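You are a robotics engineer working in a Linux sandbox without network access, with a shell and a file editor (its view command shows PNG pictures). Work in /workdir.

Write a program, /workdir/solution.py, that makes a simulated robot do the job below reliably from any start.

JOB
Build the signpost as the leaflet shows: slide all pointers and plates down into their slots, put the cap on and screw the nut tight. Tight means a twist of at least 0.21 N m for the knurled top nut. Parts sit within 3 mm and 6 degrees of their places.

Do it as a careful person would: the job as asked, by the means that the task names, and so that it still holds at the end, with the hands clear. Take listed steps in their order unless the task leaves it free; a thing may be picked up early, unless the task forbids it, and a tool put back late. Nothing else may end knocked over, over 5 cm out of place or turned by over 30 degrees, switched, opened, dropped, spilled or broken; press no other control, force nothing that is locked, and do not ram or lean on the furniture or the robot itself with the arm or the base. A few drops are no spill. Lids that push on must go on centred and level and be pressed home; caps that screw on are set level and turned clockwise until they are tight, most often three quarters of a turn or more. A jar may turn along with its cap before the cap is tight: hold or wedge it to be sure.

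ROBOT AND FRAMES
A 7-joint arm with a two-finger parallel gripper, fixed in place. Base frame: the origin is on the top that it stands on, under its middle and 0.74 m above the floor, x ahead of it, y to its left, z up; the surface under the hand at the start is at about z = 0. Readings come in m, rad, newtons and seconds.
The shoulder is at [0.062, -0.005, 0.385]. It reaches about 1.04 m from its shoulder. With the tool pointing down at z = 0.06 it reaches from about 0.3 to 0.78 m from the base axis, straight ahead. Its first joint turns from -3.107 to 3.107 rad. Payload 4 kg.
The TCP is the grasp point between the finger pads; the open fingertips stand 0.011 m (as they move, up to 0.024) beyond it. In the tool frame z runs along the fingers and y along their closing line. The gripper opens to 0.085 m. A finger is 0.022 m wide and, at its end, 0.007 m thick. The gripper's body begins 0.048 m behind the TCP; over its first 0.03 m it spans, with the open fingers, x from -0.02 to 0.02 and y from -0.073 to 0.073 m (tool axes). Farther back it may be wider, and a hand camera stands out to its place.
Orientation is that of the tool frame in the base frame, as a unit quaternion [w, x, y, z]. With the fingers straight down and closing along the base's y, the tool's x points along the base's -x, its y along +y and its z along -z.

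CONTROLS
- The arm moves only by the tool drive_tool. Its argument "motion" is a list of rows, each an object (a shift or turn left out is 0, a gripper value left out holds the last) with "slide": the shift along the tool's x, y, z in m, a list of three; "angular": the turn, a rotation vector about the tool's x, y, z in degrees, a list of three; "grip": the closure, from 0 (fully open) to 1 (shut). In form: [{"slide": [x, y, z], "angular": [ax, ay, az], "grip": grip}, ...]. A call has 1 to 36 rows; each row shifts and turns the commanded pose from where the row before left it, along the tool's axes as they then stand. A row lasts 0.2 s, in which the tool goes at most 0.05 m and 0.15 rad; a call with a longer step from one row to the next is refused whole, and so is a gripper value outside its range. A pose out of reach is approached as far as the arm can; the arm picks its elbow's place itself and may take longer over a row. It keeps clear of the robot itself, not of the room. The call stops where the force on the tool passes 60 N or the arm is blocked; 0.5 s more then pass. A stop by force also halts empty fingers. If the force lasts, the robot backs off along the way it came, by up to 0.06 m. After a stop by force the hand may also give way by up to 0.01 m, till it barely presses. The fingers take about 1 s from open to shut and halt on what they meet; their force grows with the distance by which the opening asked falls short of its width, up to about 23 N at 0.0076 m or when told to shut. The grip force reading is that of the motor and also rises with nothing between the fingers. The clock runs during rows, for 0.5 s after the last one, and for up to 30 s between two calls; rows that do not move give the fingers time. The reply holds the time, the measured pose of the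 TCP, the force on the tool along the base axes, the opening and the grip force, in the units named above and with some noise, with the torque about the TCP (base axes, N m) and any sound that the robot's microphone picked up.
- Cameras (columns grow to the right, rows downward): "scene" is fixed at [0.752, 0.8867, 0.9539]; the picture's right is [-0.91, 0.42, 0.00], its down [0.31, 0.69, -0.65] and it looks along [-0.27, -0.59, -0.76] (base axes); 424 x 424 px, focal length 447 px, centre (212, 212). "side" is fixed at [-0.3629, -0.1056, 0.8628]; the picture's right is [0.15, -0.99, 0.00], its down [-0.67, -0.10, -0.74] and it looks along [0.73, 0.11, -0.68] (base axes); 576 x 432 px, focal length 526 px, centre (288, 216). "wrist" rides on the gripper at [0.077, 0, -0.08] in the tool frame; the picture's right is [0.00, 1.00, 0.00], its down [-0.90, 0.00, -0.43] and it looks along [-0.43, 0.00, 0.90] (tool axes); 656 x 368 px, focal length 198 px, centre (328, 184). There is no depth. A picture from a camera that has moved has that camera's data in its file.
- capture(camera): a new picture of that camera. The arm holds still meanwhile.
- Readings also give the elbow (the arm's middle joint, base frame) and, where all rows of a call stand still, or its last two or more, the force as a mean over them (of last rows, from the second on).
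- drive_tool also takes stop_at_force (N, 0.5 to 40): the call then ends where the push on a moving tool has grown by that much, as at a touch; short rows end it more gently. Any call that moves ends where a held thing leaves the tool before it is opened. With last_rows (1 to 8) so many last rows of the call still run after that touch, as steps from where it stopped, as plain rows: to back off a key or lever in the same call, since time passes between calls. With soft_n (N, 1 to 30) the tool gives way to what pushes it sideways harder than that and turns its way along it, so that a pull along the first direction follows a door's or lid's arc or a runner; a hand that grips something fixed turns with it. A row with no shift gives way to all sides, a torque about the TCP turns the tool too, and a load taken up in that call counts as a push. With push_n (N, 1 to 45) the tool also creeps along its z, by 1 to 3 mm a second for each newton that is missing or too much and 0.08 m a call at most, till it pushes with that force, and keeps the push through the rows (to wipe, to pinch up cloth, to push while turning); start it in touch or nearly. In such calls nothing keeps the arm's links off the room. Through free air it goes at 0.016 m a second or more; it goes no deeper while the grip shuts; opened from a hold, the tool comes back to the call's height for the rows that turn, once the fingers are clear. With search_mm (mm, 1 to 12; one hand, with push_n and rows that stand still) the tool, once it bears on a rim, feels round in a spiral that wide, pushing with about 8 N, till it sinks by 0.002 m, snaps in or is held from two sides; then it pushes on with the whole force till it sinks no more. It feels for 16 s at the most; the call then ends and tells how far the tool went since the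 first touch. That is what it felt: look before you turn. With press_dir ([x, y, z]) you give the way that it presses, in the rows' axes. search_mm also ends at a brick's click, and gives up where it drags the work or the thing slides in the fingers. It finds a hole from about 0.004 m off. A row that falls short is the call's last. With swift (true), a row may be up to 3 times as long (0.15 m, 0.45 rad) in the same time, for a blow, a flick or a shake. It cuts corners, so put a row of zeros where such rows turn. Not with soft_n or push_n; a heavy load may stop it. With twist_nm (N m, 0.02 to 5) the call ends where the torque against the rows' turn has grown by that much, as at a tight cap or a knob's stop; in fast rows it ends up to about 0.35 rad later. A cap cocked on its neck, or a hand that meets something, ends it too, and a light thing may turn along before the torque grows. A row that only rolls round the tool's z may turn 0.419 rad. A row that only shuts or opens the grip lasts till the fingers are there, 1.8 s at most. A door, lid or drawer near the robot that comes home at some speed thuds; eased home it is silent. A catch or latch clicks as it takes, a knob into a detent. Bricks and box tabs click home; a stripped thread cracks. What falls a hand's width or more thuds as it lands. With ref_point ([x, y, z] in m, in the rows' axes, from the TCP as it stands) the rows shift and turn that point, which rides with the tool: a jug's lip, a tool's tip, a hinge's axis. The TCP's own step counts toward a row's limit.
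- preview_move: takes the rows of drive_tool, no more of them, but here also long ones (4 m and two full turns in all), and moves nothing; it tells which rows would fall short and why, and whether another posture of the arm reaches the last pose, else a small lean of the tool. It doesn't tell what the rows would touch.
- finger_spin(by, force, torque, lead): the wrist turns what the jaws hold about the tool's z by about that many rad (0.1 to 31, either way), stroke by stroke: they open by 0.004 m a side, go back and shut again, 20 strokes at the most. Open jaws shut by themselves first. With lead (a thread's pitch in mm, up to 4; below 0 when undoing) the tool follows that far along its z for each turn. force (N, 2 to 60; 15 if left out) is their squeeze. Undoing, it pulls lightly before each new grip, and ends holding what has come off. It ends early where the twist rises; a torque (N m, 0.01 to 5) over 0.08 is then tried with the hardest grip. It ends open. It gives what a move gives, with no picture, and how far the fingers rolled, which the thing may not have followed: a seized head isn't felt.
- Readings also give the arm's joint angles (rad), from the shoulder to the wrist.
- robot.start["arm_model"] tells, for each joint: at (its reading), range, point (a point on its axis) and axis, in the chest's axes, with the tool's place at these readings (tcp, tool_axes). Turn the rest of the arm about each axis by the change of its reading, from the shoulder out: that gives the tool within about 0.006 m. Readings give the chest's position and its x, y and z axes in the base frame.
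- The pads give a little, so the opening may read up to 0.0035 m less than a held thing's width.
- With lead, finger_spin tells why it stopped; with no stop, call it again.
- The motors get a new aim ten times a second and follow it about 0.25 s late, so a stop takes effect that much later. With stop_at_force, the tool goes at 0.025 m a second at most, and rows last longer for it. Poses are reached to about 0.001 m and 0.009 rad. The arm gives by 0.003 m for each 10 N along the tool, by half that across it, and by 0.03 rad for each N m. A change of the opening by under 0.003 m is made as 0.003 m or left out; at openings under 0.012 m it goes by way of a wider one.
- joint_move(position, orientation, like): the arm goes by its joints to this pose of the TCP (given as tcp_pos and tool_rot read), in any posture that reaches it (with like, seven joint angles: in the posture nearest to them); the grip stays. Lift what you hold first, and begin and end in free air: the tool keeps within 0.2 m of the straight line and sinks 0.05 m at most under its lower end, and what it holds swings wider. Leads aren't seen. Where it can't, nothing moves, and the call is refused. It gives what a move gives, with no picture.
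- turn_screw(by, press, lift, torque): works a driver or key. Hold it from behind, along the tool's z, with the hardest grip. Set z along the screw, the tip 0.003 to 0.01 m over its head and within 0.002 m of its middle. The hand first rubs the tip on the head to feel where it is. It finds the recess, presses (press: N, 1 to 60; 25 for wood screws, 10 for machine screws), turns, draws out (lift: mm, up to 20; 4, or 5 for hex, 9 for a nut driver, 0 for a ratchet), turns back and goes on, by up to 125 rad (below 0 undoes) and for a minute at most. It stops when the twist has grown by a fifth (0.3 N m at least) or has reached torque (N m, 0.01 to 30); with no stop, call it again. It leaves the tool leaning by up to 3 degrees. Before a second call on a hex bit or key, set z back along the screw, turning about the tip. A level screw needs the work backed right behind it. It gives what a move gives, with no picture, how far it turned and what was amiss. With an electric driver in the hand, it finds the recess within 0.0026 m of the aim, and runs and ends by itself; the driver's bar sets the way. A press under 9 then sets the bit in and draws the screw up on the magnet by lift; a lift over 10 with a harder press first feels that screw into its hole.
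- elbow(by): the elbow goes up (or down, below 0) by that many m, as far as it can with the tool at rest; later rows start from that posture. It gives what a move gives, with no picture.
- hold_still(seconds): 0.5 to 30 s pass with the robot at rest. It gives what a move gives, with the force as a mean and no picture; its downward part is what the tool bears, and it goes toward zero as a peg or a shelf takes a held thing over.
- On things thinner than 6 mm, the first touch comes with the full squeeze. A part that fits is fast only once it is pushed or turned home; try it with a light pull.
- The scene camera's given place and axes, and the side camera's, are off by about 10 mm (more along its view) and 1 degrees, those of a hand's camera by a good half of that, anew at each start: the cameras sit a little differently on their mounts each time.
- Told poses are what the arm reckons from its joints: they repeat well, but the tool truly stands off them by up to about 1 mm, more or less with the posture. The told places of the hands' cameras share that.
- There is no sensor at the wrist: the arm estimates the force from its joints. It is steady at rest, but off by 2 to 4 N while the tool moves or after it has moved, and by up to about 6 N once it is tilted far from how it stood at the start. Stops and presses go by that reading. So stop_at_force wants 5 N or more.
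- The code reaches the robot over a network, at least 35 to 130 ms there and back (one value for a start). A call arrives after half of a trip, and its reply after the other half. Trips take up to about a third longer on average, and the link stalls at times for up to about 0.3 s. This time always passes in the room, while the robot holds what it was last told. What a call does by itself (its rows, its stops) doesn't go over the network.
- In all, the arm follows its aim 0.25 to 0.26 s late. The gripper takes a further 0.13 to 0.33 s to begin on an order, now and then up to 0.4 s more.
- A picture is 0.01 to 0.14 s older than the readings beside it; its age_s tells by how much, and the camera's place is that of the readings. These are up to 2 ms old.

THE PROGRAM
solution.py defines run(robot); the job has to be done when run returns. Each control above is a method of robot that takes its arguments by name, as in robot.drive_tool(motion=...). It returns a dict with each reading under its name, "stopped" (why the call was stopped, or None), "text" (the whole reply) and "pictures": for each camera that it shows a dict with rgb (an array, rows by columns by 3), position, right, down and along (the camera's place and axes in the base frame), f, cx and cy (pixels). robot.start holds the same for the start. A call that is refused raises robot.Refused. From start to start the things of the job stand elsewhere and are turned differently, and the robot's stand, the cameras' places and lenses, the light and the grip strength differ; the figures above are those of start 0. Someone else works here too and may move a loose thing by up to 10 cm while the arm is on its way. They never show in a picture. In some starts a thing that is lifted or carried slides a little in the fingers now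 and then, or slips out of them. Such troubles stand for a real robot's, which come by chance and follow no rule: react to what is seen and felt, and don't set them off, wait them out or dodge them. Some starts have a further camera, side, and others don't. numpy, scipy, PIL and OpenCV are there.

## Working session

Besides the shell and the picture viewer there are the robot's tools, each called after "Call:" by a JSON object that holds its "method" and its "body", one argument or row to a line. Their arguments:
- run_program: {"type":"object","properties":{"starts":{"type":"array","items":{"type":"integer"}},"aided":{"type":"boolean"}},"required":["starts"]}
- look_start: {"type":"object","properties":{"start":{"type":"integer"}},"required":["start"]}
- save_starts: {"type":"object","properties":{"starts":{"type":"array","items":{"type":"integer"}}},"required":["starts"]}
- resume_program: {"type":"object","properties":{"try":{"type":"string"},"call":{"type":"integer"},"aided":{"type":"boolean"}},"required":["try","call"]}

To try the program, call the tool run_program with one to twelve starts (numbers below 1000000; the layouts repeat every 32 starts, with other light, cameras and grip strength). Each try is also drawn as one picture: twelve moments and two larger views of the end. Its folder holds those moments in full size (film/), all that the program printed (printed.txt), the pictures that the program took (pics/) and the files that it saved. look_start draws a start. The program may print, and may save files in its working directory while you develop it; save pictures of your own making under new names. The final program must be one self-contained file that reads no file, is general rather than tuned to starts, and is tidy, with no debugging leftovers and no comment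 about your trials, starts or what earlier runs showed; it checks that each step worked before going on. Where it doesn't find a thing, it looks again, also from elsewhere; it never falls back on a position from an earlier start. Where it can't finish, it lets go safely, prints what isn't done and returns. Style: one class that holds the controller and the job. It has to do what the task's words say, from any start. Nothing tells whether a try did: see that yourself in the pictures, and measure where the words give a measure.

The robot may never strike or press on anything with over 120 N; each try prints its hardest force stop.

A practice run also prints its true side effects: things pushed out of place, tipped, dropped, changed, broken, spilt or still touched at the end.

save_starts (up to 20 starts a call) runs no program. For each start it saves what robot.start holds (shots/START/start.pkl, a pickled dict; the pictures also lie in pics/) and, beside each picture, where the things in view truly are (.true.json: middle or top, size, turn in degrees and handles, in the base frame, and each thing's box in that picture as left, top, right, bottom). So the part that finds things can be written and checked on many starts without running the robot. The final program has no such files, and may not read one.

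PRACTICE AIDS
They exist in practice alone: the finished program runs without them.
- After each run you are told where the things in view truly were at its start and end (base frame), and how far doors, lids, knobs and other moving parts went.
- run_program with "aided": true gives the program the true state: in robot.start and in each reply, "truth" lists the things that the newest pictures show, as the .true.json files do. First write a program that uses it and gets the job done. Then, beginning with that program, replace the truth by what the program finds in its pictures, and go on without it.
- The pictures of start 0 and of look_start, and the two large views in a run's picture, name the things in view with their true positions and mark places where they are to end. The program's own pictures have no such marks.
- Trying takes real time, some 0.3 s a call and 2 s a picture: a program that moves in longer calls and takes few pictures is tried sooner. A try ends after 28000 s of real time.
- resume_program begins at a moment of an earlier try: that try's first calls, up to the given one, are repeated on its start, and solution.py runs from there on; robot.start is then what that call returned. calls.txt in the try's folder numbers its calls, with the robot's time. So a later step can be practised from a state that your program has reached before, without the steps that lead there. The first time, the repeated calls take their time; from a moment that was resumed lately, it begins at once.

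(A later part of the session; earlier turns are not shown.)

```bash
cd /workdir && diff src_052/g_job.py src/g_job.py | head -220; diff src_052/b_things.py src/b_things.py | head -80
```

```text
17,18c17,19
<         room = self.hand_gap([shift(z=up) for up in (0, 0.03, LIFT)] @ pose, others, BALLS[kind])
<         costs += np.inf if room.min() < min(room[0], 0) - 0.002 else 0      # it lies under something
---
>         snug = min(self.hand_gap(pose[None], others, BALLS[kind])[0], 0) - 0.002
>         out = np.tile(shift(z=LIFT), (len(at), 1, 1))
>         covered = self.hand_gap([shift(z=0.03), shift(z=LIFT)] @ pose, others, BALLS[kind]).min() < snug
24,25c25,26
<                              + [self.hand_gap(shift(z=up) @ at[rows], others, shut) for up in (0, LIFT)]
<                              + [gaps(carried(at[rows], balls[PAD_BALLS:]), [TABLE] + itself) + 0.001,
---
>                              + [self.hand_gap(at[rows], others, shut),
>                                 gaps(carried(at[rows], balls[PAD_BALLS:]), [TABLE] + itself) + 0.001,
26a28,29
>                 above = np.where(covered, 0, self.hand_gap(out[rows] @ at[rows], others, shut))
>                 gap = np.where(above > 0.002, np.minimum(gap, above), gap)
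28c31,36
<         return np.stack([at @ shift(z=-BACK), at, shift(z=LIFT) @ at], 1), costs
---
>                 for row in rows[(above <= 0.002) & (gap > 0.002)]:      # from under something: back the way it came
>                     way = np.array([shift(*-back * at[row, :3, 2]) for back in (0.012, 0.025, 0.038, BACK)])
>                     room = self.hand_gap(way @ pose, others, BALLS[kind])
>                     out[row] = way[-1]
>                     costs[row] += 2 if room.min() > snug and room[-1] > 0.002 else np.inf
>         return np.stack([at @ shift(z=-BACK), at, out @ at], 1), costs
103,104c111,112
<         """A loose part that has to go before this one can be picked up, or None."""
<         if name not in self.things or self.ease_of(name, self.things):
---
>         """A loose part that has to go before this one can be picked up, or else dragged; None if there is none."""
>         if name not in self.things:
107,108c115,116
<         for gone in [[other] for other in loose] + [loose]:
<             if self.ease_of(name, {other: pose for other, pose in self.things.items() if other not in gone}):
---
>         for possible, gone in product((self.ease_of, self.drags), [[]] + [[other] for other in loose] + [loose]):
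>             if possible(name, {other: pose for other, pose in self.things.items() if other not in gone}):
111a120,160
>     def drags(self, name, things):
>         """Ways to move a part along the table, to where a hold can reach it. The shut fingers press on it and draw it,
>         or they shove it from behind. Gives chains of tool poses, their costs and whether they press; or None."""
>         kind, pose, boxes = kind_of(name), things[name], self.obstacles([name], things)
>         others, middle = [b for b in boxes if b is not TABLE], middle_of(name, pose)
>         body = carried(pose[None], BALLS[kind])[0]
>         if (body[:, 2] - body[:, 3]).min() > 0.006:
>             return None
>         spots = [middle + x * pose[:3, 0] for x in {'pointer': (0, -0.085, 0.06, 0.085), 'nut': ()}.get(kind, [0])]
>         hands = np.array([shift(z=0.004 + 0.011 * np.sin(np.radians(lean))) @ turn('z', side) @ turn('y', 180 + lean)
>                           @ turn('z', roll) @ shift(z=-fingertip(0))
>                           for lean, side, roll in product((0, 25, 50, 70), range(0, 360, 30), range(0, 360, 90))])
>         moves = []
>         for side, length in product(range(0, 360, 30), (0.03, 0.06, 0.09)):
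>             way = turn('z', heading(pose) + side)[:3, 0]
>             path = np.array([shift(*share * length * way) @ pose for share in (0, 0.3, 0.6, 1)])
>             room = np.array([gaps(carried(path, BALLS[kind]), [b]) for b in others + ROBOT_STAND])
>             if (room < np.minimum(room[:, :1], 0.005) - 0.002).any():      # it would run into something
>                 continue
>             before, after = (max(0.15, abs(np.linalg.norm(spot) - 0.52)) for spot in (middle, middle + length * way))
>             ease = self.ease_of(name, {**things, name: path[-1]})
>             if not ease and after > before + 0.002:     # further from the ring where the arm works best
>                 continue
>             cost = 10 * length + 40 * after - 20 * room[:, -1].min() - 3 * ease
>             trailed = [spot for spot in spots if (spot - middle) @ way >= 0.6 * np.linalg.norm(spot - middle)]
>             moves += [(shift(*spot[:2], (body[:, 2] + body[:, 3]).max()) @ hand, length * way, cost, True)
>                       for spot in trailed for hand in hands if hand[2, 2] < -0.8]
>             behind = middle - way * (((middle - body[:, :3]) @ way + body[:, 3]).max() + 0.016)
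>             moves += [(shift(*behind[:2]) @ hand, (length + 0.01) * way, cost + hand[:3, 2] @ -way, False)
>                       for hand in hands if kind != 'pointer']
>         if not moves:
>             return None
>         chains = np.array([[start @ shift(z=-0.03), start, shift(*way / 2) @ start, shift(*way) @ start,
>                             shift(*way) @ start @ shift(z=-0.03)] for start, way, *_ in moves])
>         itself, balls = [box(pose, *bounds) for bounds in BULK[kind]], hand_balls(0)
>         gap = np.min([self.hand_gap(chains[:, k], others, balls) for k in range(5)]
>                      + [gaps(carried(chains[:, 1], balls), [TABLE] + itself) + 0.003], 0)
>         costs = np.array([move[2] for move in moves]) + 3 * chains[:, 0, 2, 2] + np.maximum(0, 1 - gap / 0.012)
>         costs[gap <= 0.004] = np.inf
>         return self.choose(chains, costs, boxes, balls) and (chains, costs, [move[3] for move in moves])
> 
128c177,179
<         costs = self.reach_costs(chains, np.where(gap > 0.012, 2 * (1 - room / FAR) + way, np.inf))
---
>         inset = (BENCH - np.abs(apply_each(inverse(self.post) @ poses, rest_of(name).middle[None])[:, 0, :2])).min(1)
>         costs = 2 * (1 - room / FAR) + way + 3 * ramp(inset, 0.25, 0.12)        # well away from the table's edges
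>         costs = self.reach_costs(chains, np.where(gap > 0.012, costs, np.inf))
163,165c214,216
<             on_table = apply(self.things[name], np.vstack(shape.corners))[:, 2].min() < 0.005
<             if on_table and self.barring(name) is None:
<                 self.drag(name)
---
>             ways = self.barring(name) is None and self.drags(name, self.things)
>             if ways:
>                 self.drag(name, *ways)
169,171c220,222
<         last = self.table_only([self.look()], name)
<         pose = polish(self.table_only(views, name) + last, name, self.things[name])[1]
<         if best_views(last, shape, pose, 1) and likeness(last, shape, colour_of(name), pose) < 0.15:
---
>         views = self.in_sight(views + [self.look()], name, self.things[name])
>         pose = polish(views, name, self.things[name])[1]
>         if best_views(views[-1:], shape, pose, 1) and likeness(views[-1:], shape, colour_of(name), pose) < 0.15:
200,235c251,252
<     def drag(self, name):
<         """Move a part that no hold can reach along the table, to where one can. The shut fingers press on it and draw
<         it, or they shove it from behind."""
<         kind, pose, boxes = kind_of(name), self.things[name], self.obstacles([name])
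<         others, middle = [b for b in boxes if b is not TABLE], middle_of(name, pose)
<         body = carried(pose[None], BALLS[kind])[0]
<         spots = [middle + x * pose[:3, 0] for x in {'pointer': (0, -0.085, 0.06, 0.085), 'nut': ()}.get(kind, [0])]
<         hands = np.array([shift(z=0.004 + 0.011 * np.sin(np.radians(lean))) @ turn('z', side) @ turn('y', 180 + lean)
<                           @ turn('z', roll) @ shift(z=-fingertip(0))
<                           for lean, side, roll in product((0, 25, 50, 70), range(0, 360, 30), range(0, 360, 90))])
<         moves = []
<         for side, length in product(range(0, 360, 30), (0.03, 0.06, 0.09)):
<             way = turn('z', side)[:3, 0]
<             path = np.array([shift(*share * length * way) @ pose for share in (0, 0.3, 0.6, 1)])
<             room, end = self.hand_gap(path, others, BALLS[kind]), path[-1]
<             if room.min() < min(room[0], 0) - 0.002 or room[-1] < 0.003:
<                 continue
<             before, after = (max(0.15, abs(np.linalg.norm(spot) - 0.52)) for spot in (middle, middle + length * way))
<             ease = self.ease_of(name, {**self.things, name: end})
<             if not ease and after > before + 0.002:     # further from the ring where the arm works best
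<                 continue
<             cost = 10 * length + 40 * after - 20 * room[-1] - 3 * ease
<             trailed = [spot for spot in spots if (spot - middle) @ way >= 0.6 * np.linalg.norm(spot - middle)]
<             moves += [(shift(*spot[:2], (body[:, 2] + body[:, 3]).max()) @ hand, length * way, end, cost, True)
<                       for spot in trailed for hand in hands if hand[2, 2] < -0.8]
<             behind = middle - way * (((middle - body[:, :3]) @ way + body[:, 3]).max() + 0.016)
<             moves += [(shift(*behind[:2]) @ hand, (length + 0.01) * way, end, cost + hand[:3, 2] @ -way, False)
<                       for hand in hands if kind != 'pointer']
<         if not moves:
<             return
<         chains = np.array([[start @ shift(z=-0.03), start, shift(*way / 2) @ start, shift(*way) @ start,
<                             shift(*way) @ start @ shift(z=-0.03)] for start, way, *_ in moves])
<         itself = [box(pose, *bounds) for bounds in BULK[kind]]
<         gap = np.min([self.hand_gap(chains[:, k], others, hand_balls(0)) for k in range(5)]
<                      + [gaps(carried(chains[:, 1], hand_balls(0)), [TABLE] + itself) + 0.003], 0)
<         costs = np.array([move[3] for move in moves]) + 3 * chains[:, 0, 2, 2] + np.maximum(0, 1 - gap / 0.012)
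---
>     def drag(self, name, chains, costs, pressing):
>         """Move a part along the table, in the best of these ways."""
237c254,255
<         start, way, end, _, pressing = moves[self.go_to_best(chains, np.where(gap > 0.004, costs, np.inf))]
---
>         index = self.go_to_best(chains, costs)
>         start, way = chains[index, 1], chains[index, 3, :3, 3] - chains[index, 1, :3, 3]
239c257
<         if pressing:
---
>         if pressing[index]:
241,242c259,260
<         self.drive([shift(*way) @ self.aim], step=0.005, **({'push_n': 7} if pressing else {'stop_at_force': 8}))
<         self.things[name], self.aim = end, self.tool
---
>         self.drive([shift(*way) @ self.aim], step=0.005, **({'push_n': 7} if pressing[index] else {'stop_at_force': 8}))
>         self.things[name], self.aim = shift(*way) @ self.things[name], self.tool
258,259c276
<         self.move(shift(z=0.03) @ at)
<         if not self.drive([shift(z=0.005) @ at], step=0.004, stop_at_force=8):
---
>         if not self.drive([shift(z=0.03) @ at, shift(z=0.005) @ at], step=0.004, stop_at_force=8):
410c427
<         doubtful = self.survey(views, SURVEY_ORDER)
---
>         doubtful = self.survey(views, SURVEY_ORDER, lost=False)
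444a462
>         self.shunned = []
450a469
>                 self.shunned.append(self.goal)
66c66
< STANDING = [rest((0, 0, 0), np.eye(4), (0.1, 0.1, 0.1))]
---
> STANDING = [rest((0, 0, 0), np.eye(4), (0.1, 0.1, 0.1), (-3, 3))]
94a95
> ROLLING_SPACE = solid(block(-650, 650, -440, 460, -1, 25))      # the nut may roll right up to the wall
183a185
> LIKE_IN_COLOUR = {'red pointer': 'pink pointer', 'pink pointer': 'red pointer'}
235c237
<     if kind == 'pointer':                       # by its faces, the T's sides, its long edges, or the T's flange
---
>     if kind == 'pointer':                       # by its faces, by the T's sides or by its long edges
248,250d249
<         for side, lean in product((90, -90), range(-60, 61, 10)):
<             add(turn('x', side) @ shift(0.00185) @ turn('z', 90) @ at(0, low_corner(3.7, lean) + 1.5, lean), 3.7, 16,
<                 5 + abs(lean) / 20)
265,266c264,268
<             if side % 90 == 0:
<                 add(shift(z=height) @ turn('x', 180) @ shift(z=0.002 * (kind == 'nut')) @ pose, width, width + 17, cost)
---
>             add(shift(z=height) @ turn('x', 180) @ shift(z=0.002 * (kind == 'nut')) @ pose, width, width + 17, cost)
>         for side in range(0, 360, 15) if kind == 'nut' else ():         # on its side, by its rim or by its ends
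>             up = shift(z=0.0125) @ turn('z', side) @ turn('y', 90)
>             add(up @ at(3.5, low_corner(30, 0) - 9, 0), 30, 47, 1)
>             add(up @ turn('z', 90) @ at(0, low_corner(25, 0) - 6, 0), 25, 42, 1.5)
```

```bash
cd /workdir && grep -n -A4 'picked (.* T)' runs/0[2-5]*/notes.txt | grep -v '         \.' | cut -c6-200 | head -150; grep -c flange src_0*/b_things.py
```

```text
023_start19/notes.txt:55:[ 473| 760] 214  picked (x2 z0 l0* T) last [0.61, 1, 0.66]
023_start19/notes.txt-56-[ 477| 770] call 215 joint_move STOPPED the held thing left the tool; the commanded pose is now the measured one
023_start19/notes.txt-57-[ 477| 770] 215 SETBACK the arm stopped: the held thing left the tool; the commanded pose is now the measured one @ attempt build fetch park go_to_best travel swing
023_start19/notes.txt-58-[ 494| 802] 221 locate brown pointer d[-4 -1 -1] yaw-2 tilt85/86 0.57 0.58/0.82
023_start19/notes.txt-59-[ 512| 823] 231 SETBACK the brown pointer is not in the hand @ attempt build fetch pick check_grip

023_start19/notes.txt:61:[ 561| 886] 249  picked (x2 z0 l0* T) last [0.6, 1, 0.67]
023_start19/notes.txt-62-[ 570| 909] call 250 joint_move STOPPED the held thing left the tool; the commanded pose is now the measured one
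023_start19/notes.txt-63-[ 570| 909] 250 SETBACK the arm stopped: the held thing left the tool; the commanded pose is now the measured one @ attempt build fetch park go_to_best travel swing
023_start19/notes.txt-64-[ 588| 941] 256 locate brown pointer d[-3 -1 -1] yaw-2 tilt85/85 0.56 0.59/0.83
023_start19/notes.txt-65-[ 601| 952] call 259 POSTURE [ 1.21 -0.07  0.43  1.98  3.   -0.88 -0.26] [ 1.06 -0.07  0.29  1.98  2.97 -0.89 -0.23]

023_start20/notes.txt:43:[ 340| 557] 162  picked (x2 z0 l-0* T) last [0.63, 1, 0.46]
023_start20/notes.txt-44-[ 344| 564] call 163 joint_move STOPPED the held thing left the tool; the commanded pose is now the measured one
023_start20/notes.txt-45-[ 344| 564] 163 SETBACK the arm stopped: the held thing left the tool; the commanded pose is now the measured one @ attempt build fetch park go_to_best travel swing
023_start20/notes.txt-46-[ 372| 603] 173 locate red pointer d[0 0 1] yaw-0 tilt81/82 0.64 0.71/0.46
023_start20/notes.txt-47-[ 388| 619] call 180 drive_tool STOPPED stopped in row 4: the held thing left the tool; the commanded pose is now the measured one

029_start18/notes.txt:35:[ 324| 758] 140  picked (x2 z0 l0* T) last [0.7, 1, 0.66]
029_start18/notes.txt-36-[ 336| 786] call 146 drive_tool STOPPED stopped in row 3: the held thing left the tool; the commanded pose is now the measured one
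029_start18/notes.txt-37-[ 336| 786] 146 SETBACK the arm stopped: stopped in row 3: the held thing left the tool; the commanded pose is now the measured one @ attempt build fetch park gauge move
029_start18/notes.txt-38-[ 354| 820] 152 locate red pointer d[-1  0 -1] yaw-0 tilt0/0 0.84 0.79/0.57
029_start18/notes.txt-39-[ 375| 842] 160  picked (x42 z19 l-0) last [0.82, 1, 0.74]

029_start18/notes.txt:87:[ 617|1251] 300  picked (x2 z0 l0* T) last [0.77, 1, 0.72]
029_start18/notes.txt-88-[ 622|1262] call 301 joint_move STOPPED the held thing left the tool; the commanded pose is now the measured one
029_start18/notes.txt-89-[ 622|1262] 301 SETBACK the arm stopped: the held thing left the tool; the commanded pose is now the measured one @ attempt build fetch park go_to_best travel swing
029_start18/notes.txt-90-[ 640|1293] 308 locate blue pointer d[ 0 -1 -1] yaw0 tilt89/89 0.78 0.51/0.73
029_start18/notes.txt:91:[ 662|1321] 318  picked (x2 z0 l0* T) last [0.78, 1, 0.73]
029_start18/notes.txt-92-[ 666|1331] call 319 joint_move STOPPED the held thing left the tool; the commanded pose is now the measured one
029_start18/notes.txt-93-[ 666|1331] 319 SETBACK the arm stopped: the held thing left the tool; the commanded pose is now the measured one @ attempt build fetch park go_to_best travel swing
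029_start18/notes.txt-94-[ 682|1361] 326 locate blue pointer d[ 0 -1 -1] yaw-0 tilt98/97 0.76 0.50/0.70
029_start18/notes.txt:95:[ 702|1387] 334  picked (x2 z0 l0* T) last [0.8, 1, 0.75]
029_start18/notes.txt-96-[ 715|1414] call 337 joint_move STOPPED the held thing left the tool; the commanded pose is now the measured one
029_start18/notes.txt-97-[ 715|1414] 337 SETBACK the arm stopped: the held thing left the tool; the commanded pose is now the measured one @ attempt build fetch park go_to_best travel swing
029_start18/notes.txt-98-[ 741|1466] 347 locate blue pointer d[ 1 -1 -1] yaw-1 tilt90/90 0.77 0.50/0.74
029_start18/notes.txt-99-[ 760|1494] 355  picked (x95 z0 l-0* edge) last [0.85, 1, 0.81]

029_start18/notes.txt:121:[ 997|1848] 459  picked (x2 z0 l-0* T) last [0.77, 1, 0.72]
029_start18/notes.txt-122-[1005|1864] 466  gauge (x2 z0 l-0* T) w 0.0038 [-2.3 -0.  18.1 -0.1  0.5  0.1] d[-1  0 -8] yaw-0 tilt89/90 m 0.4
029_start18/notes.txt-123-[1013|1877] 471  let go
029_start18/notes.txt-124-[1013|1877] 471  parked
029_start18/notes.txt-125-[1020|1886] 475 locate blue pointer d[ 0 -1 -1] yaw-0 tilt91/90 0.8 0.72/0.52

029_start19/notes.txt:32:[ 331| 797] 152  picked (x2 z0 l0* T) last [0.62, 1, 0.68]
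029_start19/notes.txt-33-[ 345| 828] 162  gauge (x2 z0 l0* T) w 0.0044 [-0.2  0.   0.4  0.   0.1 -0. ] d[20 20 11] yaw-16 tilt0/8 m 0.07
029_start19/notes.txt-34-[ 351| 836] call 165 drive_tool STOPPED stopped in row 8: the force on the tool changed by as much as was asked; the commanded pose now lies on the row's line, as far alo
029_start19/notes.txt-35-[ 354| 840] 167  let go
029_start19/notes.txt-36-[ 354| 840] 167  parked

030_start49/notes.txt:180:[1026|1673] 553  picked (x2 z0 l0* T) last [0.72, 1, 0.56]
030_start49/notes.txt-181-[1029|1679] call 554 joint_move STOPPED the held thing left the tool; the commanded pose is now the measured one
030_start49/notes.txt-182-[1029|1679] 554 SETBACK the arm stopped: the held thing left the tool @ build fetch park go_to_best travel swing
030_start49/notes.txt-183-[1060|1721] 567 locate blue pointer d[-1  0 -1] yaw-0 tilt89/90 0.81 0.71/0.49
030_start49/notes.txt:184:[1079|1741] 577  picked (x2 z0 l0* T) last [0.84, 1, 0.8]
030_start49/notes.txt-185-[1083|1747] call 578 joint_move STOPPED the held thing left the tool; the commanded pose is now the measured one
030_start49/notes.txt-186-[1083|1747] 578 SETBACK the arm stopped: the held thing left the tool @ build fetch park go_to_best travel swing
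030_start49/notes.txt-187-[1098|1768] 586 locate blue pointer d[-1  0  0] yaw-0 tilt78/79 0.81 0.73/0.50
030_start49/notes.txt-188-[1114|1784] 594  picked (x95 z0 l15* edge) last [0.86, 1, 0.87]

052_start111/notes.txt:39:[ 394| 747] 174  picked (x2 z0 l0* T) last [0.57, 1, 0.74]
052_start111/notes.txt-40-[ 394| 766] 174   explored 3
052_start111/notes.txt-41-[ 416| 802] 184  gauge (x2 z0 l0* T) w 0.0039 [0.6 0.  1.6 0.  0.1 0. ] d[ 4 -4 26] yaw-1 tilt90/91 m 0.12
052_start111/notes.txt-42-[ 422| 810] call 187 drive_tool STOPPED stopped in row 7: the force on the tool changed by as much as was asked; the commanded pose now lies on the row's line, as far al
052_start111/notes.txt-43-[ 424| 812] 189  let go

052_start112/notes.txt:89:[ 630|1112] 310  picked (x2 z0 l0* T) last [0.67, 1, 0.84]
052_start112/notes.txt-90-[ 645|1138] 319  gauge (x2 z0 l0* T) w 0.0046 [-0.4  0.   0.9  0.  -0.  -0. ] d[23  4  9] yaw-12 tilt0/5 m 0.14
052_start112/notes.txt-91-[ 651|1145] call 322 drive_tool STOPPED stopped in row 8: the force on the tool changed by as much as was asked; the commanded pose now lies on the row's line, as far al
052_start112/notes.txt-92-[ 654|1148] 324  let go
052_start112/notes.txt-93-[ 654|1148] 324  parked

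052_start113/notes.txt:80:[ 559|1005] 288  picked (x2 z0 l0* T) last [0.82, 1, 0.79]
052_start113/notes.txt-81-[ 572|1028] 297  gauge (x2 z0 l0* T) w 0.0044 [ 0.2  0.   0.  -0.  -0.1 -0. ] d[-5  8 23] yaw3 tilt90/89 m 0.1
052_start113/notes.txt-82-[ 578|1037] call 300 drive_tool STOPPED stopped in row 8: the force on the tool changed by as much as was asked; the commanded pose now lies on the row's line, as far al
052_start113/notes.txt-83-[ 581|1039] 302  let go
052_start113/notes.txt-84-[ 581|1039] 302  parked

052_start115/notes.txt:42:[ 390| 773] 177  picked (x2 z0 l0* T) last [0.64, 1, 0.74]
052_start115/notes.txt-43-[ 393| 784] call 178 joint_move STOPPED the held thing left the tool; the commanded pose is now the measured one
052_start115/notes.txt-44-[ 393| 784] 178 SETBACK the arm stopped: the held thing left the tool @ build fetch park go_to_best travel swing
052_start115/notes.txt-45-[ 411| 815] 184 locate brown pointer d[-1  0 -1] yaw0 tilt81/81 0.56 0.55/0.79
052_start115/notes.txt:46:[ 430| 836] 193  picked (x2 z0 l0* T) last [0.69, 1, 0.78]
052_start115/notes.txt-47-[ 444| 863] 202  gauge (x2 z0 l0* T) w 0.004 [ 0.2  0.   1.1  0.   0.1 -0. ] d[30 32 16] yaw-24 tilt0/10 m 0.05
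052_start115/notes.txt-48-[ 448| 867] call 204 drive_tool STOPPED stopped in row 7: the held thing left the tool; the commanded pose is now the measured one
052_start115/notes.txt-49-[ 448| 867] 204 SETBACK the brown pointer is not in the hand @ build fetch park check_grip
052_start115/notes.txt-50-[ 506| 962] 229 survey | brown 0.13 d[-81  61  27] yaw7 tilt1/90
src_022/b_things.py:0
src_023/b_things.py:0
src_029/b_things.py:0
src_030/b_things.py:1
src_030pre/b_things.py:0
src_033/b_things.py:1
src_034/b_things.py:1
src_052/b_things.py:1
src_056/b_things.py:0
src_058/b_things.py:0
src_063/b_things.py:0
src_066/b_things.py:0
src_067/b_things.py:0
```

```bash
cd /workdir; ls; wc -l src/*.py; cmp solution.py tmp/final_067.py && echo same; ls runs | tail -20
```

```text
__pycache__
dev
mk.sh
nt.sh
pics
runs
sb.sh
shots
solution.py
src
src_022
src_023
src_029
src_030
src_030pre
src_033
src_034
src_052
src_056
src_058
src_063
src_066
src_067
start0
tmp
tools.py
v.png
   141 src/a_geom.py
   285 src/b_things.py
   572 src/c_vision.py
   136 src/d_arm.py
   264 src/e_ctrl.py
   307 src/f_look.py
   481 src/g_job.py
  2186 total
same
066_start166
066_start167
066_start168
066_start169
066_start170
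066_start173
067_start203
067_start204
067_start206
067_start207
067_start208
067_start209
067_start210
067_start211
067_start212
067_start213
067_start214
067_start215
068_start209
068_start241
```

```bash
cd /workdir; cat src/a_geom.py src/b_things.py
```

```text
"""Build the signpost of the leaflet: six pointers, two plates, the cap and the nut.

The hand's camera finds the post and the parts by their colours and edges. Each part is measured from close by,
grasped, measured again between the fingers, felt into its place and then checked there. A part that lies badly is
set down and grasped anew, and one that is in the way is moved first. After a setback the step starts over.
"""
from collections import namedtuple
from contextlib import suppress
from itertools import product
from types import SimpleNamespace

import cv2
import numpy as np
from scipy.spatial import ConvexHull
from scipy.spatial.transform import Rotation

# ---------------------------------------------------------------- poses (4 x 4 matrices)

UP = np.array([0.0, 0.0, 1.0])


def shift(x=0.0, y=0.0, z=0.0):
    pose = np.eye(4)
    pose[:3, 3] = x, y, z
    return pose


def spin(vector):
    """The turn by a rotation vector (rad)."""
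    pose = np.eye(4)
    pose[:3, :3] = cv2.Rodrigues(np.asarray(vector, float))[0]
    return pose


def turn(axis, degrees):
    return spin(np.radians(degrees) * np.eye(3)['xyz'.index(axis)])


def nudge(step):
    """The pose of a small step: three shifts, then a rotation vector."""
    return shift(*step[:3]) @ spin(step[3:6])


def nudges(steps):
    poses = np.tile(np.eye(4), (len(steps), 1, 1))
    poses[:, :3, 3], poses[:, :3, :3] = steps[:, :3], Rotation.from_rotvec(steps[:, 3:]).as_matrix()
    return poses


def step_of(pose):
    return np.r_[pose[:3, 3], Rotation.from_matrix(pose[:3, :3]).as_rotvec()]


def inverse(pose):
    return np.linalg.inv(pose)


def apply(pose, points):
    return np.asarray(points, float) @ pose[:3, :3].T + pose[:3, 3]


def apply_each(poses, points):
    return points @ poses[:, :3, :3].transpose(0, 2, 1) + poses[:, None, :3, 3]


def unit(vectors):
    return vectors / np.maximum(np.linalg.norm(vectors, axis=-1, keepdims=True), 1e-12)


def frame(axes, place):
    """The pose with these three (rounded) axes at this place."""
    u, _, vt = np.linalg.svd(np.array(axes, float).T)
    pose = shift(*place)
    pose[:3, :3] = u @ vt
    return pose


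def heading(pose):
    """Where the pose's x axis points, in degrees about the vertical."""
    return np.degrees(np.arctan2(pose[1, 0], pose[0, 0]))


# ---------------------------------------------------------------- shapes (unions of convex pieces)

def prism(outline, axis, low, high):
    """An outline drawn out along an axis (0, 1, 2); all in mm. Gives its corners and edges in m."""
    rings = [np.insert(np.array(outline, float), axis, level, axis=1) / 1000 for level in (low, high)]
    edges = [(a, b) for ring in rings for a, b in zip(ring, np.roll(ring, -1, axis=0))]
    return np.vstack(rings), edges + list(zip(*rings))


def block(x0, x1, y0, y1, z0, z1):
    return prism([(x0, y0), (x1, y0), (x1, y1), (x0, y1)], 2, z0, z1)


def circle(radius, sides):
    angles = np.arange(sides) * 2 * np.pi / sides
    return radius * np.c_[np.cos(angles), np.sin(angles)]


def lathe(profile, sides=16):
    """A convex body turned about z, from (radius, z) pairs in mm."""
    return np.vstack([np.insert(circle(radius, sides), 2, z, axis=1) for radius, z in profile]) / 1000, []


def edge_points(edges, spacing, most):
    """Points along edges, with the edges' directions."""
    points, along = [np.empty((0, 3))], [np.empty((0, 3))]
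    for a, b in edges:
        count = int(np.clip(np.linalg.norm(b - a) / spacing, 1, most))
        points.append(a + np.outer((np.arange(count) + 1) / (count + 1), b - a))
        along.append(np.tile(unit(b - a), (count, 1)))
    return np.vstack(points), np.vstack(along)


def lattice(xs, ys, zs):
    return np.array([(x, y, z) for x in xs for y in ys for z in zs]) / 1000


def solid(*pieces, core=None, edges=None, spacing=0.003, most=14):
    """A shape: the corners and faces of its pieces, points on those edges that can show, and points inside."""
    hulls = [np.unique(ConvexHull(corners).equations.round(7), axis=0) for corners, _ in pieces]
    size = max(map(len, hulls))
    faces = np.array([np.vstack([h, np.tile(h[0], (size - len(h), 1))]) for h in hulls])
    points, along = edge_points(edges or [e for _, own in pieces for e in own], spacing, most)
    if edges is None:
        free = ((points @ faces[..., :3].transpose(0, 2, 1) + faces[:, None, :, 3]).max(2) < 1e-5).sum(0) < 2
        points, along = points[free], along[free]
    return SimpleNamespace(corners=[c for c, _ in pieces], faces=faces, points=points, along=along, core=core)


def blocked(shape, pose, eye, points, reach):
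    """Which sight lines from the eye to the points meet the shape, within that share of their length."""
    local = inverse(pose)
    eye = apply(local, eye)
    rate = (apply(local, points) - eye) @ shape.faces[..., :3].transpose(0, 2, 1)
    height = (shape.faces[..., :3] @ eye + shape.faces[..., 3])[:, None, :]
    at = -height / np.where(np.abs(rate) < 1e-12, 1e-12, rate)
    enter = np.where(rate <= -1e-12, at, 0).max(2)
    leave = np.where(rate > -1e-12, at, np.inf).min(2)
    return ((enter < leave) & (enter < reach)).any(0)


# ---------------------------------------------------------------- the things (sizes in mm)
# Post: z up from the table, x to its right, y to its back. Pointer and plate: the origin is the
# middle of the T's back, x leads away from the post, z is up. Cap and nut: z up from the underside.

POST_TOP = 0.227
STUD_TOP = 0.247
SLOT_AT = 0.0116                # from the post's axis to the back of a T that sits in the middle of its slot
SLOT_FLOOR = 0.050
SLOT_TURN = {'right': 0, 'left': 180, 'front': -90}


def post_shape():
    slotted = [(19, -19), (19, -2.55), (15.9, -2.55), (15.9, -7.5), (11.05, -7.5), (11.05, 7.5),
               (15.9, 7.5), (15.9, 2.55), (19, 2.55), (19, 19)]
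    lines = [(slotted, degrees, POST_TOP) for degrees in SLOT_TURN.values()]
    lines += [([(19, -19), (19, 19)], 90, POST_TOP)]
    lines += [([(48, -48), (48, 48)], degrees, 0.004) for degrees in (0, 90, 180, 270)]
    edges = []
    for line, degrees, level in lines:
        corners = apply(turn('z', degrees), [(x / 1000, y / 1000, level) for x, y in line])
        edges += list(zip(corners, corners[1:]))
    return solid(block(-19, 19, -19, 19, 0, POST_TOP * 1000), block(-26, 26, -26, 26, 0, 35),
                 lathe([(4.5, POST_TOP * 1000), (4.5, STUD_TOP * 1000)], 8), edges=edges, spacing=0.002)


POST = post_shape()
POINTER_PIECES = (block(0, 3.7, -6.85, 6.85, -27.5, 27.5),
                  prism([(3.7, -27.5), (180, -27.5), (205, 0), (180, 27.5), (3.7, 27.5)], 1, -2, 2))
POINTER = solid(*POINTER_PIECES, core=np.vstack([lattice(range(6, 176, 13), [0], (-22, -14, 14, 22)),
                                                 lattice(range(6, 200, 9), [0], [0])]))
PLATE_PIECES = (block(0, 3.7, -6.85, 6.85, -41.2, 41.2), block(3.7, 8, -2, 2, -41.2, 41.2),
                block(8, 11, -32, 32, -41.2, 41.2))
PLATE = solid(*PLATE_PIECES, core=lattice([9.5], (-28, -20, 0, 20, 28), (-16, -3, 10, 23, 33, 39)))
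FINE = {'pointer': solid(*POINTER_PIECES, core=np.vstack([POINTER.core, lattice([2], (-5, 5), range(-24, 25, 6))]),
                         spacing=0.001, most=30),
        'plate': solid(*PLATE_PIECES, core=PLATE.core, spacing=0.001, most=20)}
CAP = solid(block(-22.5, 22.5, -22.5, 22.5, 0, 16), core=lattice((-18, -8, 8, 18), (-18, -8, 8, 18), (3, 13)),
            spacing=0.0015)
CAP_MARKS = solid(block(-22.5, 22.5, -22.5, 22.5, 10, 16),      # its recess and its hole, which tell its sides apart
                  *[block(x - 1.5, x + 1.5, -22.5, 22.5, 0, 10) for x in (-21, 21)],
                  *[block(-22.5, 22.5, y - 1.5, y + 1.5, 0, 10) for y in (-21, 21)], spacing=0.0015,
                  edges=block(-19.45, 19.45, -19.45, 19.45, 0, 9.95)[1][:8] + prism(circle(5, 24), 2, 9.95, 16)[1][:48])
NUT = solid(lathe([(14.55, 0), (14.55, 18), (13.5, 20), (10.6, 22), (3, 25)], 32),
            core=lattice((-9, 0, 9), (-9, 0, 9), (8, 18)))
RACK = solid(block(-95, 95, -72, 72, 0, 12),
             *[block(x - 8, x + 8, y + side - 3.5, y + side + 3.5, 12, 28)
               for x in (-55, 55) for y in (-54, 0, 54) for side in (-6.3, 6.3)],
             core=lattice(range(-87, 88, 29), range(-65, 66, 26), [12]), spacing=0.008)
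STAND = solid(block(-78, 78, -28, 28, 0, 10), block(-78, 78, -15, -7, 10, 26), block(-78, 78, 7, 15, 10, 26),
              core=lattice(range(-72, 73, 18), (-23, -11, 11, 23), [10]))
LEAFLET = solid(prism([(-96, 0), (96, 0), (40, 265)], 0, -210, 210),
                core=np.vstack([lattice(range(-195, 196, 39), [z / 2 - 94], [z]) for z in (8, 70, 130, 200, 250)]))


def rest(middle, pose, give, headings=(0, 180)):
    """A way to lie on the table: the pose with the thing's middle over the origin, how much that may vary
    (up in mm, then about the table's x and y in degrees), and the headings to try it in."""
    return SimpleNamespace(pose=pose @ shift(*-np.array(middle) / 1000), middle=np.array(middle) / 1000,
                           sigma=np.r_[give[0] / 1000, np.radians(give[1:])], headings=headings)


# Per kind: its shape, its length and width from above (m), the heights where it shows, and its ways to lie.
Kind = namedtuple('Kind', 'shape size levels rests')
STANDING = [rest((0, 0, 0), np.eye(4), (0.1, 0.1, 0.1), (-3, 3))]
KINDS = {
    'pointer': Kind(POINTER, (0.2, 0.025), (0.012, 0.03, 0.048),
                    [rest((102, 0, 0), shift(z=0.033), (7, 1.5, 4)),
                     rest((102, 0, 0), shift(z=0.01) @ turn('x', 90), (7, 10, 5))]),
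    'plate': Kind(PLATE, (0.06, 0.02), (0.01, 0.04, 0.06, 0.08),
                  [rest((5.5, 0, 0), shift(z=0.049) @ turn('z', 90), (4, 2, 1)),
                   rest((5.5, 0, 0), shift(z=0.008) @ turn('y', -90), (4, 8, 8), range(0, 180, 30))]),
    'cap': Kind(CAP, (0.04, 0.04), (0.008, 0.016),
                [rest((0, 0, 8), shift(z=0.009), (3, 2, 2), (0, 30, 60)),
                 rest((0, 0, 8), shift(z=0.023) @ turn('x', 90), (3, 2, 2), range(0, 180, 30))]),
    'nut': Kind(NUT, (0.025, 0.025), (0.012,),
                [rest((0, 0, 12), shift(z=0.013), (3, 0.1, 0.1), [0]),
                 rest((0, 0, 12), shift(z=0.015) @ turn('x', 90), (3, 0.1, 0.1), range(0, 360, 45)),
                 rest((0, 0, 12), shift(z=0.013) @ turn('x', 180), (3, 0.1, 0.1), [0])]),
    'rack': Kind(RACK, (0.19, 0.144), (0.012,), STANDING),
    'stand': Kind(STAND, (0.156, 0.056), (0.01, 0.02), STANDING),
    'leaflet': Kind(LEAFLET, (0.42, 0.17), (0.06, 0.12), STANDING)}
# Poses, from a part's own, in which it looks much the same: a pointer's two ends, a plate's two sides.
ALIKE = {'pointer': [shift(0.102 + x) @ turn('z', end) @ shift(-0.102)
                     for end in (0, 180) for x in (-0.024, -0.012, 0, 0.012, 0.024)],
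         'plate': [np.eye(4)] + [shift(x) @ turn('z', 180) @ shift(-x) for x in (0.0055, 0.0095)]}
COLOUR_OF = {'snowflake plate': 'orange', 'house name plate': 'white', 'post cap': 'black', 'knurled top nut': 'yellow',
             'leaflet': 'white', 'first rack': 'walnut', 'second rack': 'walnut', 'plate stand': 'walnut'}
BENCH = np.array([0.65, 0.44])  # half the table's size; the post stands in its middle
ROBOT = solid(block(-105, 120, -145, 225, 60, 103), block(-85, -15, 145, 215, 0, 900), block(5, 115, -55, 55, 0, 440),
              lathe([(110, 0), (110, 60)]))
POST_FOOT = solid(block(-50, 50, -50, 50, 0, 8))
BENCH_TOP = solid(block(-650, 650, -440, 440, -1, 0))
ROLLING_SPACE = solid(block(-650, 650, -440, 460, -1, 25))      # the nut may roll right up to the wall


def kind_of(name):
    return name.split()[-1]


def shape_of(name):
    return KINDS[kind_of(name)].shape


def rest_of(name):
    """The thing's usual way to lie."""
    return KINDS[kind_of(name)].rests[0]


def colour_of(name):
    return COLOUR_OF.get(name, name.split()[0])


def turned_over(name, pose):
    middle = rest_of(name).middle
    return pose @ shift(*middle) @ turn('x', 180) @ shift(*-middle)


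def middle_of(name, pose):
    return apply(pose, rest_of(name).middle)


# ---------------------------------------------------------------- the hand (tool frame)

def fingertip(opening):
    """How far the fingertips stand beyond the TCP."""
    return 0.024 - 0.057 + np.sqrt(0.057 ** 2 - (opening / 2 - 0.006) ** 2)


def hand_balls(opening):
    """The hand as balls (x, y, z, radius); the first PAD_BALLS of them are the finger pads."""
    gap, tip, share = opening / 2, fingertip(opening), opening / 0.085
    pads = [(x, gap + r, tip - back, r) for x in (-0.008, 0, 0.008)
            for back, r in ((0.0035, 0.0035), (0.011, 0.006), (0.02, 0.006), (0.03, 0.006))]
    root, knee = np.array([gap + 0.008, tip - 0.044]), np.array([gap + 0.023, tip - 0.049])
    outer, inner = np.array([0.054 + 0.008 * share, -0.065 - 0.023 * share]), np.array([0.013, -0.078])
    links = [(x, *(a + (b - a) * s), 0.009) for a, b in ((knee, outer), (root, inner))
             for s in np.linspace(0, 1, 5) for x in (-0.009, 0.009)]
    side = np.array(pads + links + [(0, 0.02, -0.069, 0.021), (0, 0.024, -0.087, 0.02), (0.058, 0.028, -0.149, 0.022)])
    both = np.stack([side, side * [1, -1, 1, 1]], 1).reshape(-1, 4)
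    return np.vstack([both, [(0, 0, -0.068, 0.021), (0, 0, -0.115, 0.041), (0, 0, -0.15, 0.042),
                             (-0.04, 0, -0.097, 0.02), (0.078, 0, -0.097, 0.02), (0.052, 0, -0.111, 0.011),
                             (0.058, 0, -0.149, 0.022)]])


PAD_BALLS = 24


def finger_outlines(opening):
    """Convex point sets that cover the fingers and the palm, as the hand's camera sees them."""
    gap, tip = opening / 2, fingertip(opening)
    pad = [(x, y, z) for x in (-0.012, 0.012) for y in (gap - 0.001, gap + 0.014) for z in (tip + 0.001, tip - 0.04)]
    links = [(x, y, z) for x in (-0.02, 0.02) for y, z in ((gap - 0.001, tip - 0.039), (gap + 0.033, tip - 0.04),
                                                         (0.075, -0.08), (0, -0.08))]
    palm = [(x, y, z) for x in (-0.022, 0.022) for y in (0, 0.03) for z in (-0.046, -0.08)]
    return [np.array(part) * [1, side, 1] for part in (pad, links, palm) for side in (1, -1)]


def ball_grid(xs, ys, zs, radius):
    return np.insert(lattice(xs, ys, zs), 3, radius / 1000, axis=1)


# Boxes (mm) that hold each kind of thing, and balls that stand for it while it is carried.
BULK = {'post': [((-19, -19, 0), (19, 19, 227)), ((-4, -4, 227), (4, 4, 247)), ((-48, -48, 0), (48, 48, 12)),
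                 ((-27, -27, 0), (27, 27, 36))],
        'pointer': [((0, -7, -27.5), (4, 7, 27.5)), ((4, -2, -27.5), (190, 2, 27.5)), ((190, -2, -15), (205, 2, 15))],
        'plate': [((0, -7, -41.2), (8, 7, 41.2)), ((8, -32, -41.2), (11, 32, 41.2))],
        'cap': [((-22.5, -22.5, 0), (22.5, 22.5, 16))],
        'nut': [((-14, -14, 0), (14, 14, 25))],
        'rack': [((-95, -72, 0), (95, 72, 12))] + [((x - 9, y - 10, 12), (x + 9, y + 10, 28))
                                                   for x in (-55, 55) for y in (-54, 0, 54)],
        'stand': [((-78, -28, 0), (78, 28, 10)), ((-78, -15, 10), (78, 15, 26))],
        'leaflet': [((-220, z / 2 - 106, z), (220, 100, z + 68)) for z in (0, 68, 136, 204)]}
BALLS = {'pointer': np.vstack([ball_grid(range(4, 181, 16), [0], (-23.5, 0, 23.5), 4), ball_grid([201], [0], [0], 4)]),
         'plate': ball_grid([7], range(-28, 29, 14), (-37, -12, 12, 37), 4),
         'cap': ball_grid((-15, 0, 15), (-15, 0, 15), [8], 8),
         'nut': ball_grid([0], [0], [13], 13)}


# ---------------------------------------------------------------- the leaflet's steps

WORDS = {'green pointer': 'Village  30 min', 'brown pointer': 'Old Mill  20 min', 'red pointer': 'North Ridge  2 h',
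         'pink pointer': 'Winter Trail  1 h', 'blue pointer': 'High Pass  3 h', 'yellow pointer': 'Lake Valley  45 min'}
LIKE_IN_COLOUR = {'red pointer': 'pink pointer', 'pink pointer': 'red pointer'}

STEPS = {'green pointer': ('right', 0), 'brown pointer': ('left', 0), 'red pointer': ('right', 1),
         'pink pointer': ('left', 1), 'blue pointer': ('right', 2), 'yellow pointer': ('left', 2),
         'snowflake plate': ('front', 0), 'house name plate': ('front', 1), 'post cap': None, 'knurled top nut': None}
SURVEY_ORDER = ['leaflet', 'green pointer', 'red pointer', 'pink pointer', 'blue pointer', 'yellow pointer',
                'snowflake plate', 'house name plate', 'plate stand', 'brown pointer', 'post cap', 'knurled top nut',
                'first rack', 'second rack']
UNDERSIDE = {'pointer': -0.0275, 'plate': -0.0412, 'cap': 0, 'nut': 0}
PRESS_AT = {'pointer': lattice((24, 34, 45, 60), [0], [27.5]), 'plate': lattice((9.5, 14), (-28, 28), [41.2]),
            'cap': lattice((-18, 18), (-18, 18), [16])}
CAP_SEAT = 0.217
NUT_SEAT = 0.233
NUT_START = 0.2405              # the nut's underside where its thread first takes
PITCH = 0.00125
TWIST = 0.26                    # N m, with a margin over the 0.21 that count as tight


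def seat_of(name):
    """Where a part belongs, in the post's frame."""
    kind = kind_of(name)
    if STEPS[name] is None:
        return shift(z=CAP_SEAT if kind == 'cap' else NUT_SEAT)
    side, level = STEPS[name]
    return turn('z', SLOT_TURN[side]) @ shift(SLOT_AT, 0, SLOT_FLOOR - (2 * level + 1) * UNDERSIDE[kind])


def rise_of(name):
    """How far above its seat a part first meets the post."""
    top = {'cap': STUD_TOP - 0.010, 'nut': STUD_TOP}.get(kind_of(name), POST_TOP)
    return top - seat_of(name)[2, 3] - UNDERSIDE[kind_of(name)]


# ---------------------------------------------------------------- ways to hold the parts

def holds_of(kind):
    """Per hold: the tool's pose in the part's frame, the width held, the opening beforehand, a cost, how far the
    hand may stay higher for the table's sake, how the shutting fingers tip the part, and whether it suits the post."""
    rows = []

    def add(pose, width, gape, cost, spare=0.0, tip=0, fits=False):
        tipped = shift(z=UNDERSIDE[kind]) @ turn('x', tip) @ shift(z=-UNDERSIDE[kind])
        for flip in (0, 180):
            rows.append((pose @ turn('z', flip), width / 1000, gape / 1000, cost, spare / 1000, tipped,
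                         fits and (flip == 0 or kind in ('cap', 'nut'))))

    def at(x, z, lean):
        return shift(x / 1000, 0, z / 1000) @ turn('y', 180 + lean)

    def low_corner(width, lean):
        return 1000 * fingertip(width / 1000) * np.cos(np.radians(lean)) + 11 * abs(np.sin(np.radians(lean)))

    if kind == 'pointer':                       # by its faces, by the T's sides or by its long edges
        for x, lean in product((32, 42, 55, 72, 90, 125, 160), range(-70, 71, 10)):
            for z in (19, 25):
                add(at(x, z, lean), 4, 26, abs(lean) / 200 + (z - 19) / 15 + max(0, x - 100) / 200, fits=x <= 90)
            if x in (42, 90, 160) and lean > 20:
                add(turn('x', 180) @ at(x, 19, lean), 4, 26, 1)
            for tip in (-36, -26, -14, 14, 26, 36) if x in (32, 90, 160) else ():
                add(at(x, 25, lean), 4, min(20 + 1.8 * abs(tip), 85), 3 + abs(tip) / 10 + (lean / 30) ** 2, tip=tip)
        for lean, deep in product(np.arange(-80, -29, 10), (6, 13)):
            add(at(2, 16, lean) @ shift(z=-deep / 1000), 13.7, 34, 2.5 + deep / 20)
        for side, x, lean, under in product((90, -90), range(35, 176, 20), range(-45, 46, 15), (4, 8)):
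            add(turn('x', side) @ at(x, low_corner(55, lean) - under, lean), 55, 70,
                1 + abs(x - 95) / 60 + abs(lean) / 45 - under / 15, spare=under - 1.5)
    elif kind == 'plate':                       # standing by its sides; lying by its sides or by the T's
        for lean, x, z in product(range(-90, 91, 10), (9.5, 15), (26, 33)):
            add(at(x, z, lean), 64, 76, abs(lean) / 200 + (x - 9.5) / 20 + (z - 26) / 20, fits=-30 < lean < 80)
        for lean, z in product((40, 50, 60, 75, 90), (0, 20)):
            add(at(1.5 + low_corner(64, 90 - lean), z, lean), 64, 76, 1, spare=3, fits=lean < 70 and z > 0)
            add(at(7 - low_corner(14, 90 - lean), z, -lean), 14, 36, 1, spare=1)
            add(turn('x', 180) @ at(1.5 + low_corner(64, 90 - lean), z, lean), 64, 76, 1, spare=3)
    else:                                       # from above, whichever way up; steep leans for the far parts
        width, height, sides = (45, 0.016, (0, 90)) if kind == 'cap' else (30, 0.025, range(0, 180, 15))
        slants = [(lean, 3) for lean in range(-30, 31, 15)] + list(product(range(40, 66, 5), (3, 8)))
        for side, (lean, up) in product(sides, slants + [(-lean, up) for lean, up in slants[5:]]):
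            x = (7 if kind == 'cap' else 20 - (up - 3)) * np.sin(np.radians(lean))
            pose, cost = turn('z', side) @ at(x, low_corner(width, lean) + up, lean), abs(lean) / 45 + (up - 3) / 10
            add(pose, width, width + 17, cost, fits=up == 3 and (kind == 'cap' or lean == 0))
            add(shift(z=height) @ turn('x', 180) @ shift(z=0.002 * (kind == 'nut')) @ pose, width, width + 17, cost)
        for side in range(0, 360, 15) if kind == 'nut' else ():         # on its side, by its rim or by its ends
            up = shift(z=0.0125) @ turn('z', side) @ turn('y', 90)
            add(up @ at(3.5, low_corner(30, 0) - 9, 0), 30, 47, 1)
            add(up @ turn('z', 90) @ at(0, low_corner(25, 0) - 6, 0), 25, 42, 1.5)
    return Holds(*map(np.array, zip(*rows)))


Holds = namedtuple('Holds', 'grip width gape cost spare tipped fits')
HOLDS = {kind: holds_of(kind) for kind in UNDERSIDE}

# What may become of a held part: it stays as it was grasped, it slides, or it pivots too. Each case has the spread of
# its step in the tool frame, and says how much better the pictures must match it to be believed.
SLIPS = [(np.array([x, 0.0005, z, 0.005, pivot, 0.005]), doubt)
         for x, z, pivot, doubt in ((0.001, 0.001, 0.014, 0), (0.004, 0.015, 0.02, 0.04), (0.005, 0.012, 0.2, 0.08))]

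# How a part can be set down on its own, and what that costs.
STANCES = {'pointer': [(shift(-0.1, 0, 0.0275), 0), (turn('y', -90), 2.5)]
           + [(shift(-0.1, 0, 0.007) @ turn('x', side), 6) for side in (90, -90)],
           'plate': [(shift(z=0.0412) @ turn('y', 1.5), 0), (turn('y', -90), 6)],
           **{kind: [(np.eye(4), 0)] + [(shift(z=half) @ turn(axis, side), 6) for axis in 'xy' for side in (90, -90)]
              for kind, half in (('cap', 0.0225), ('nut', 0.015))}}
```

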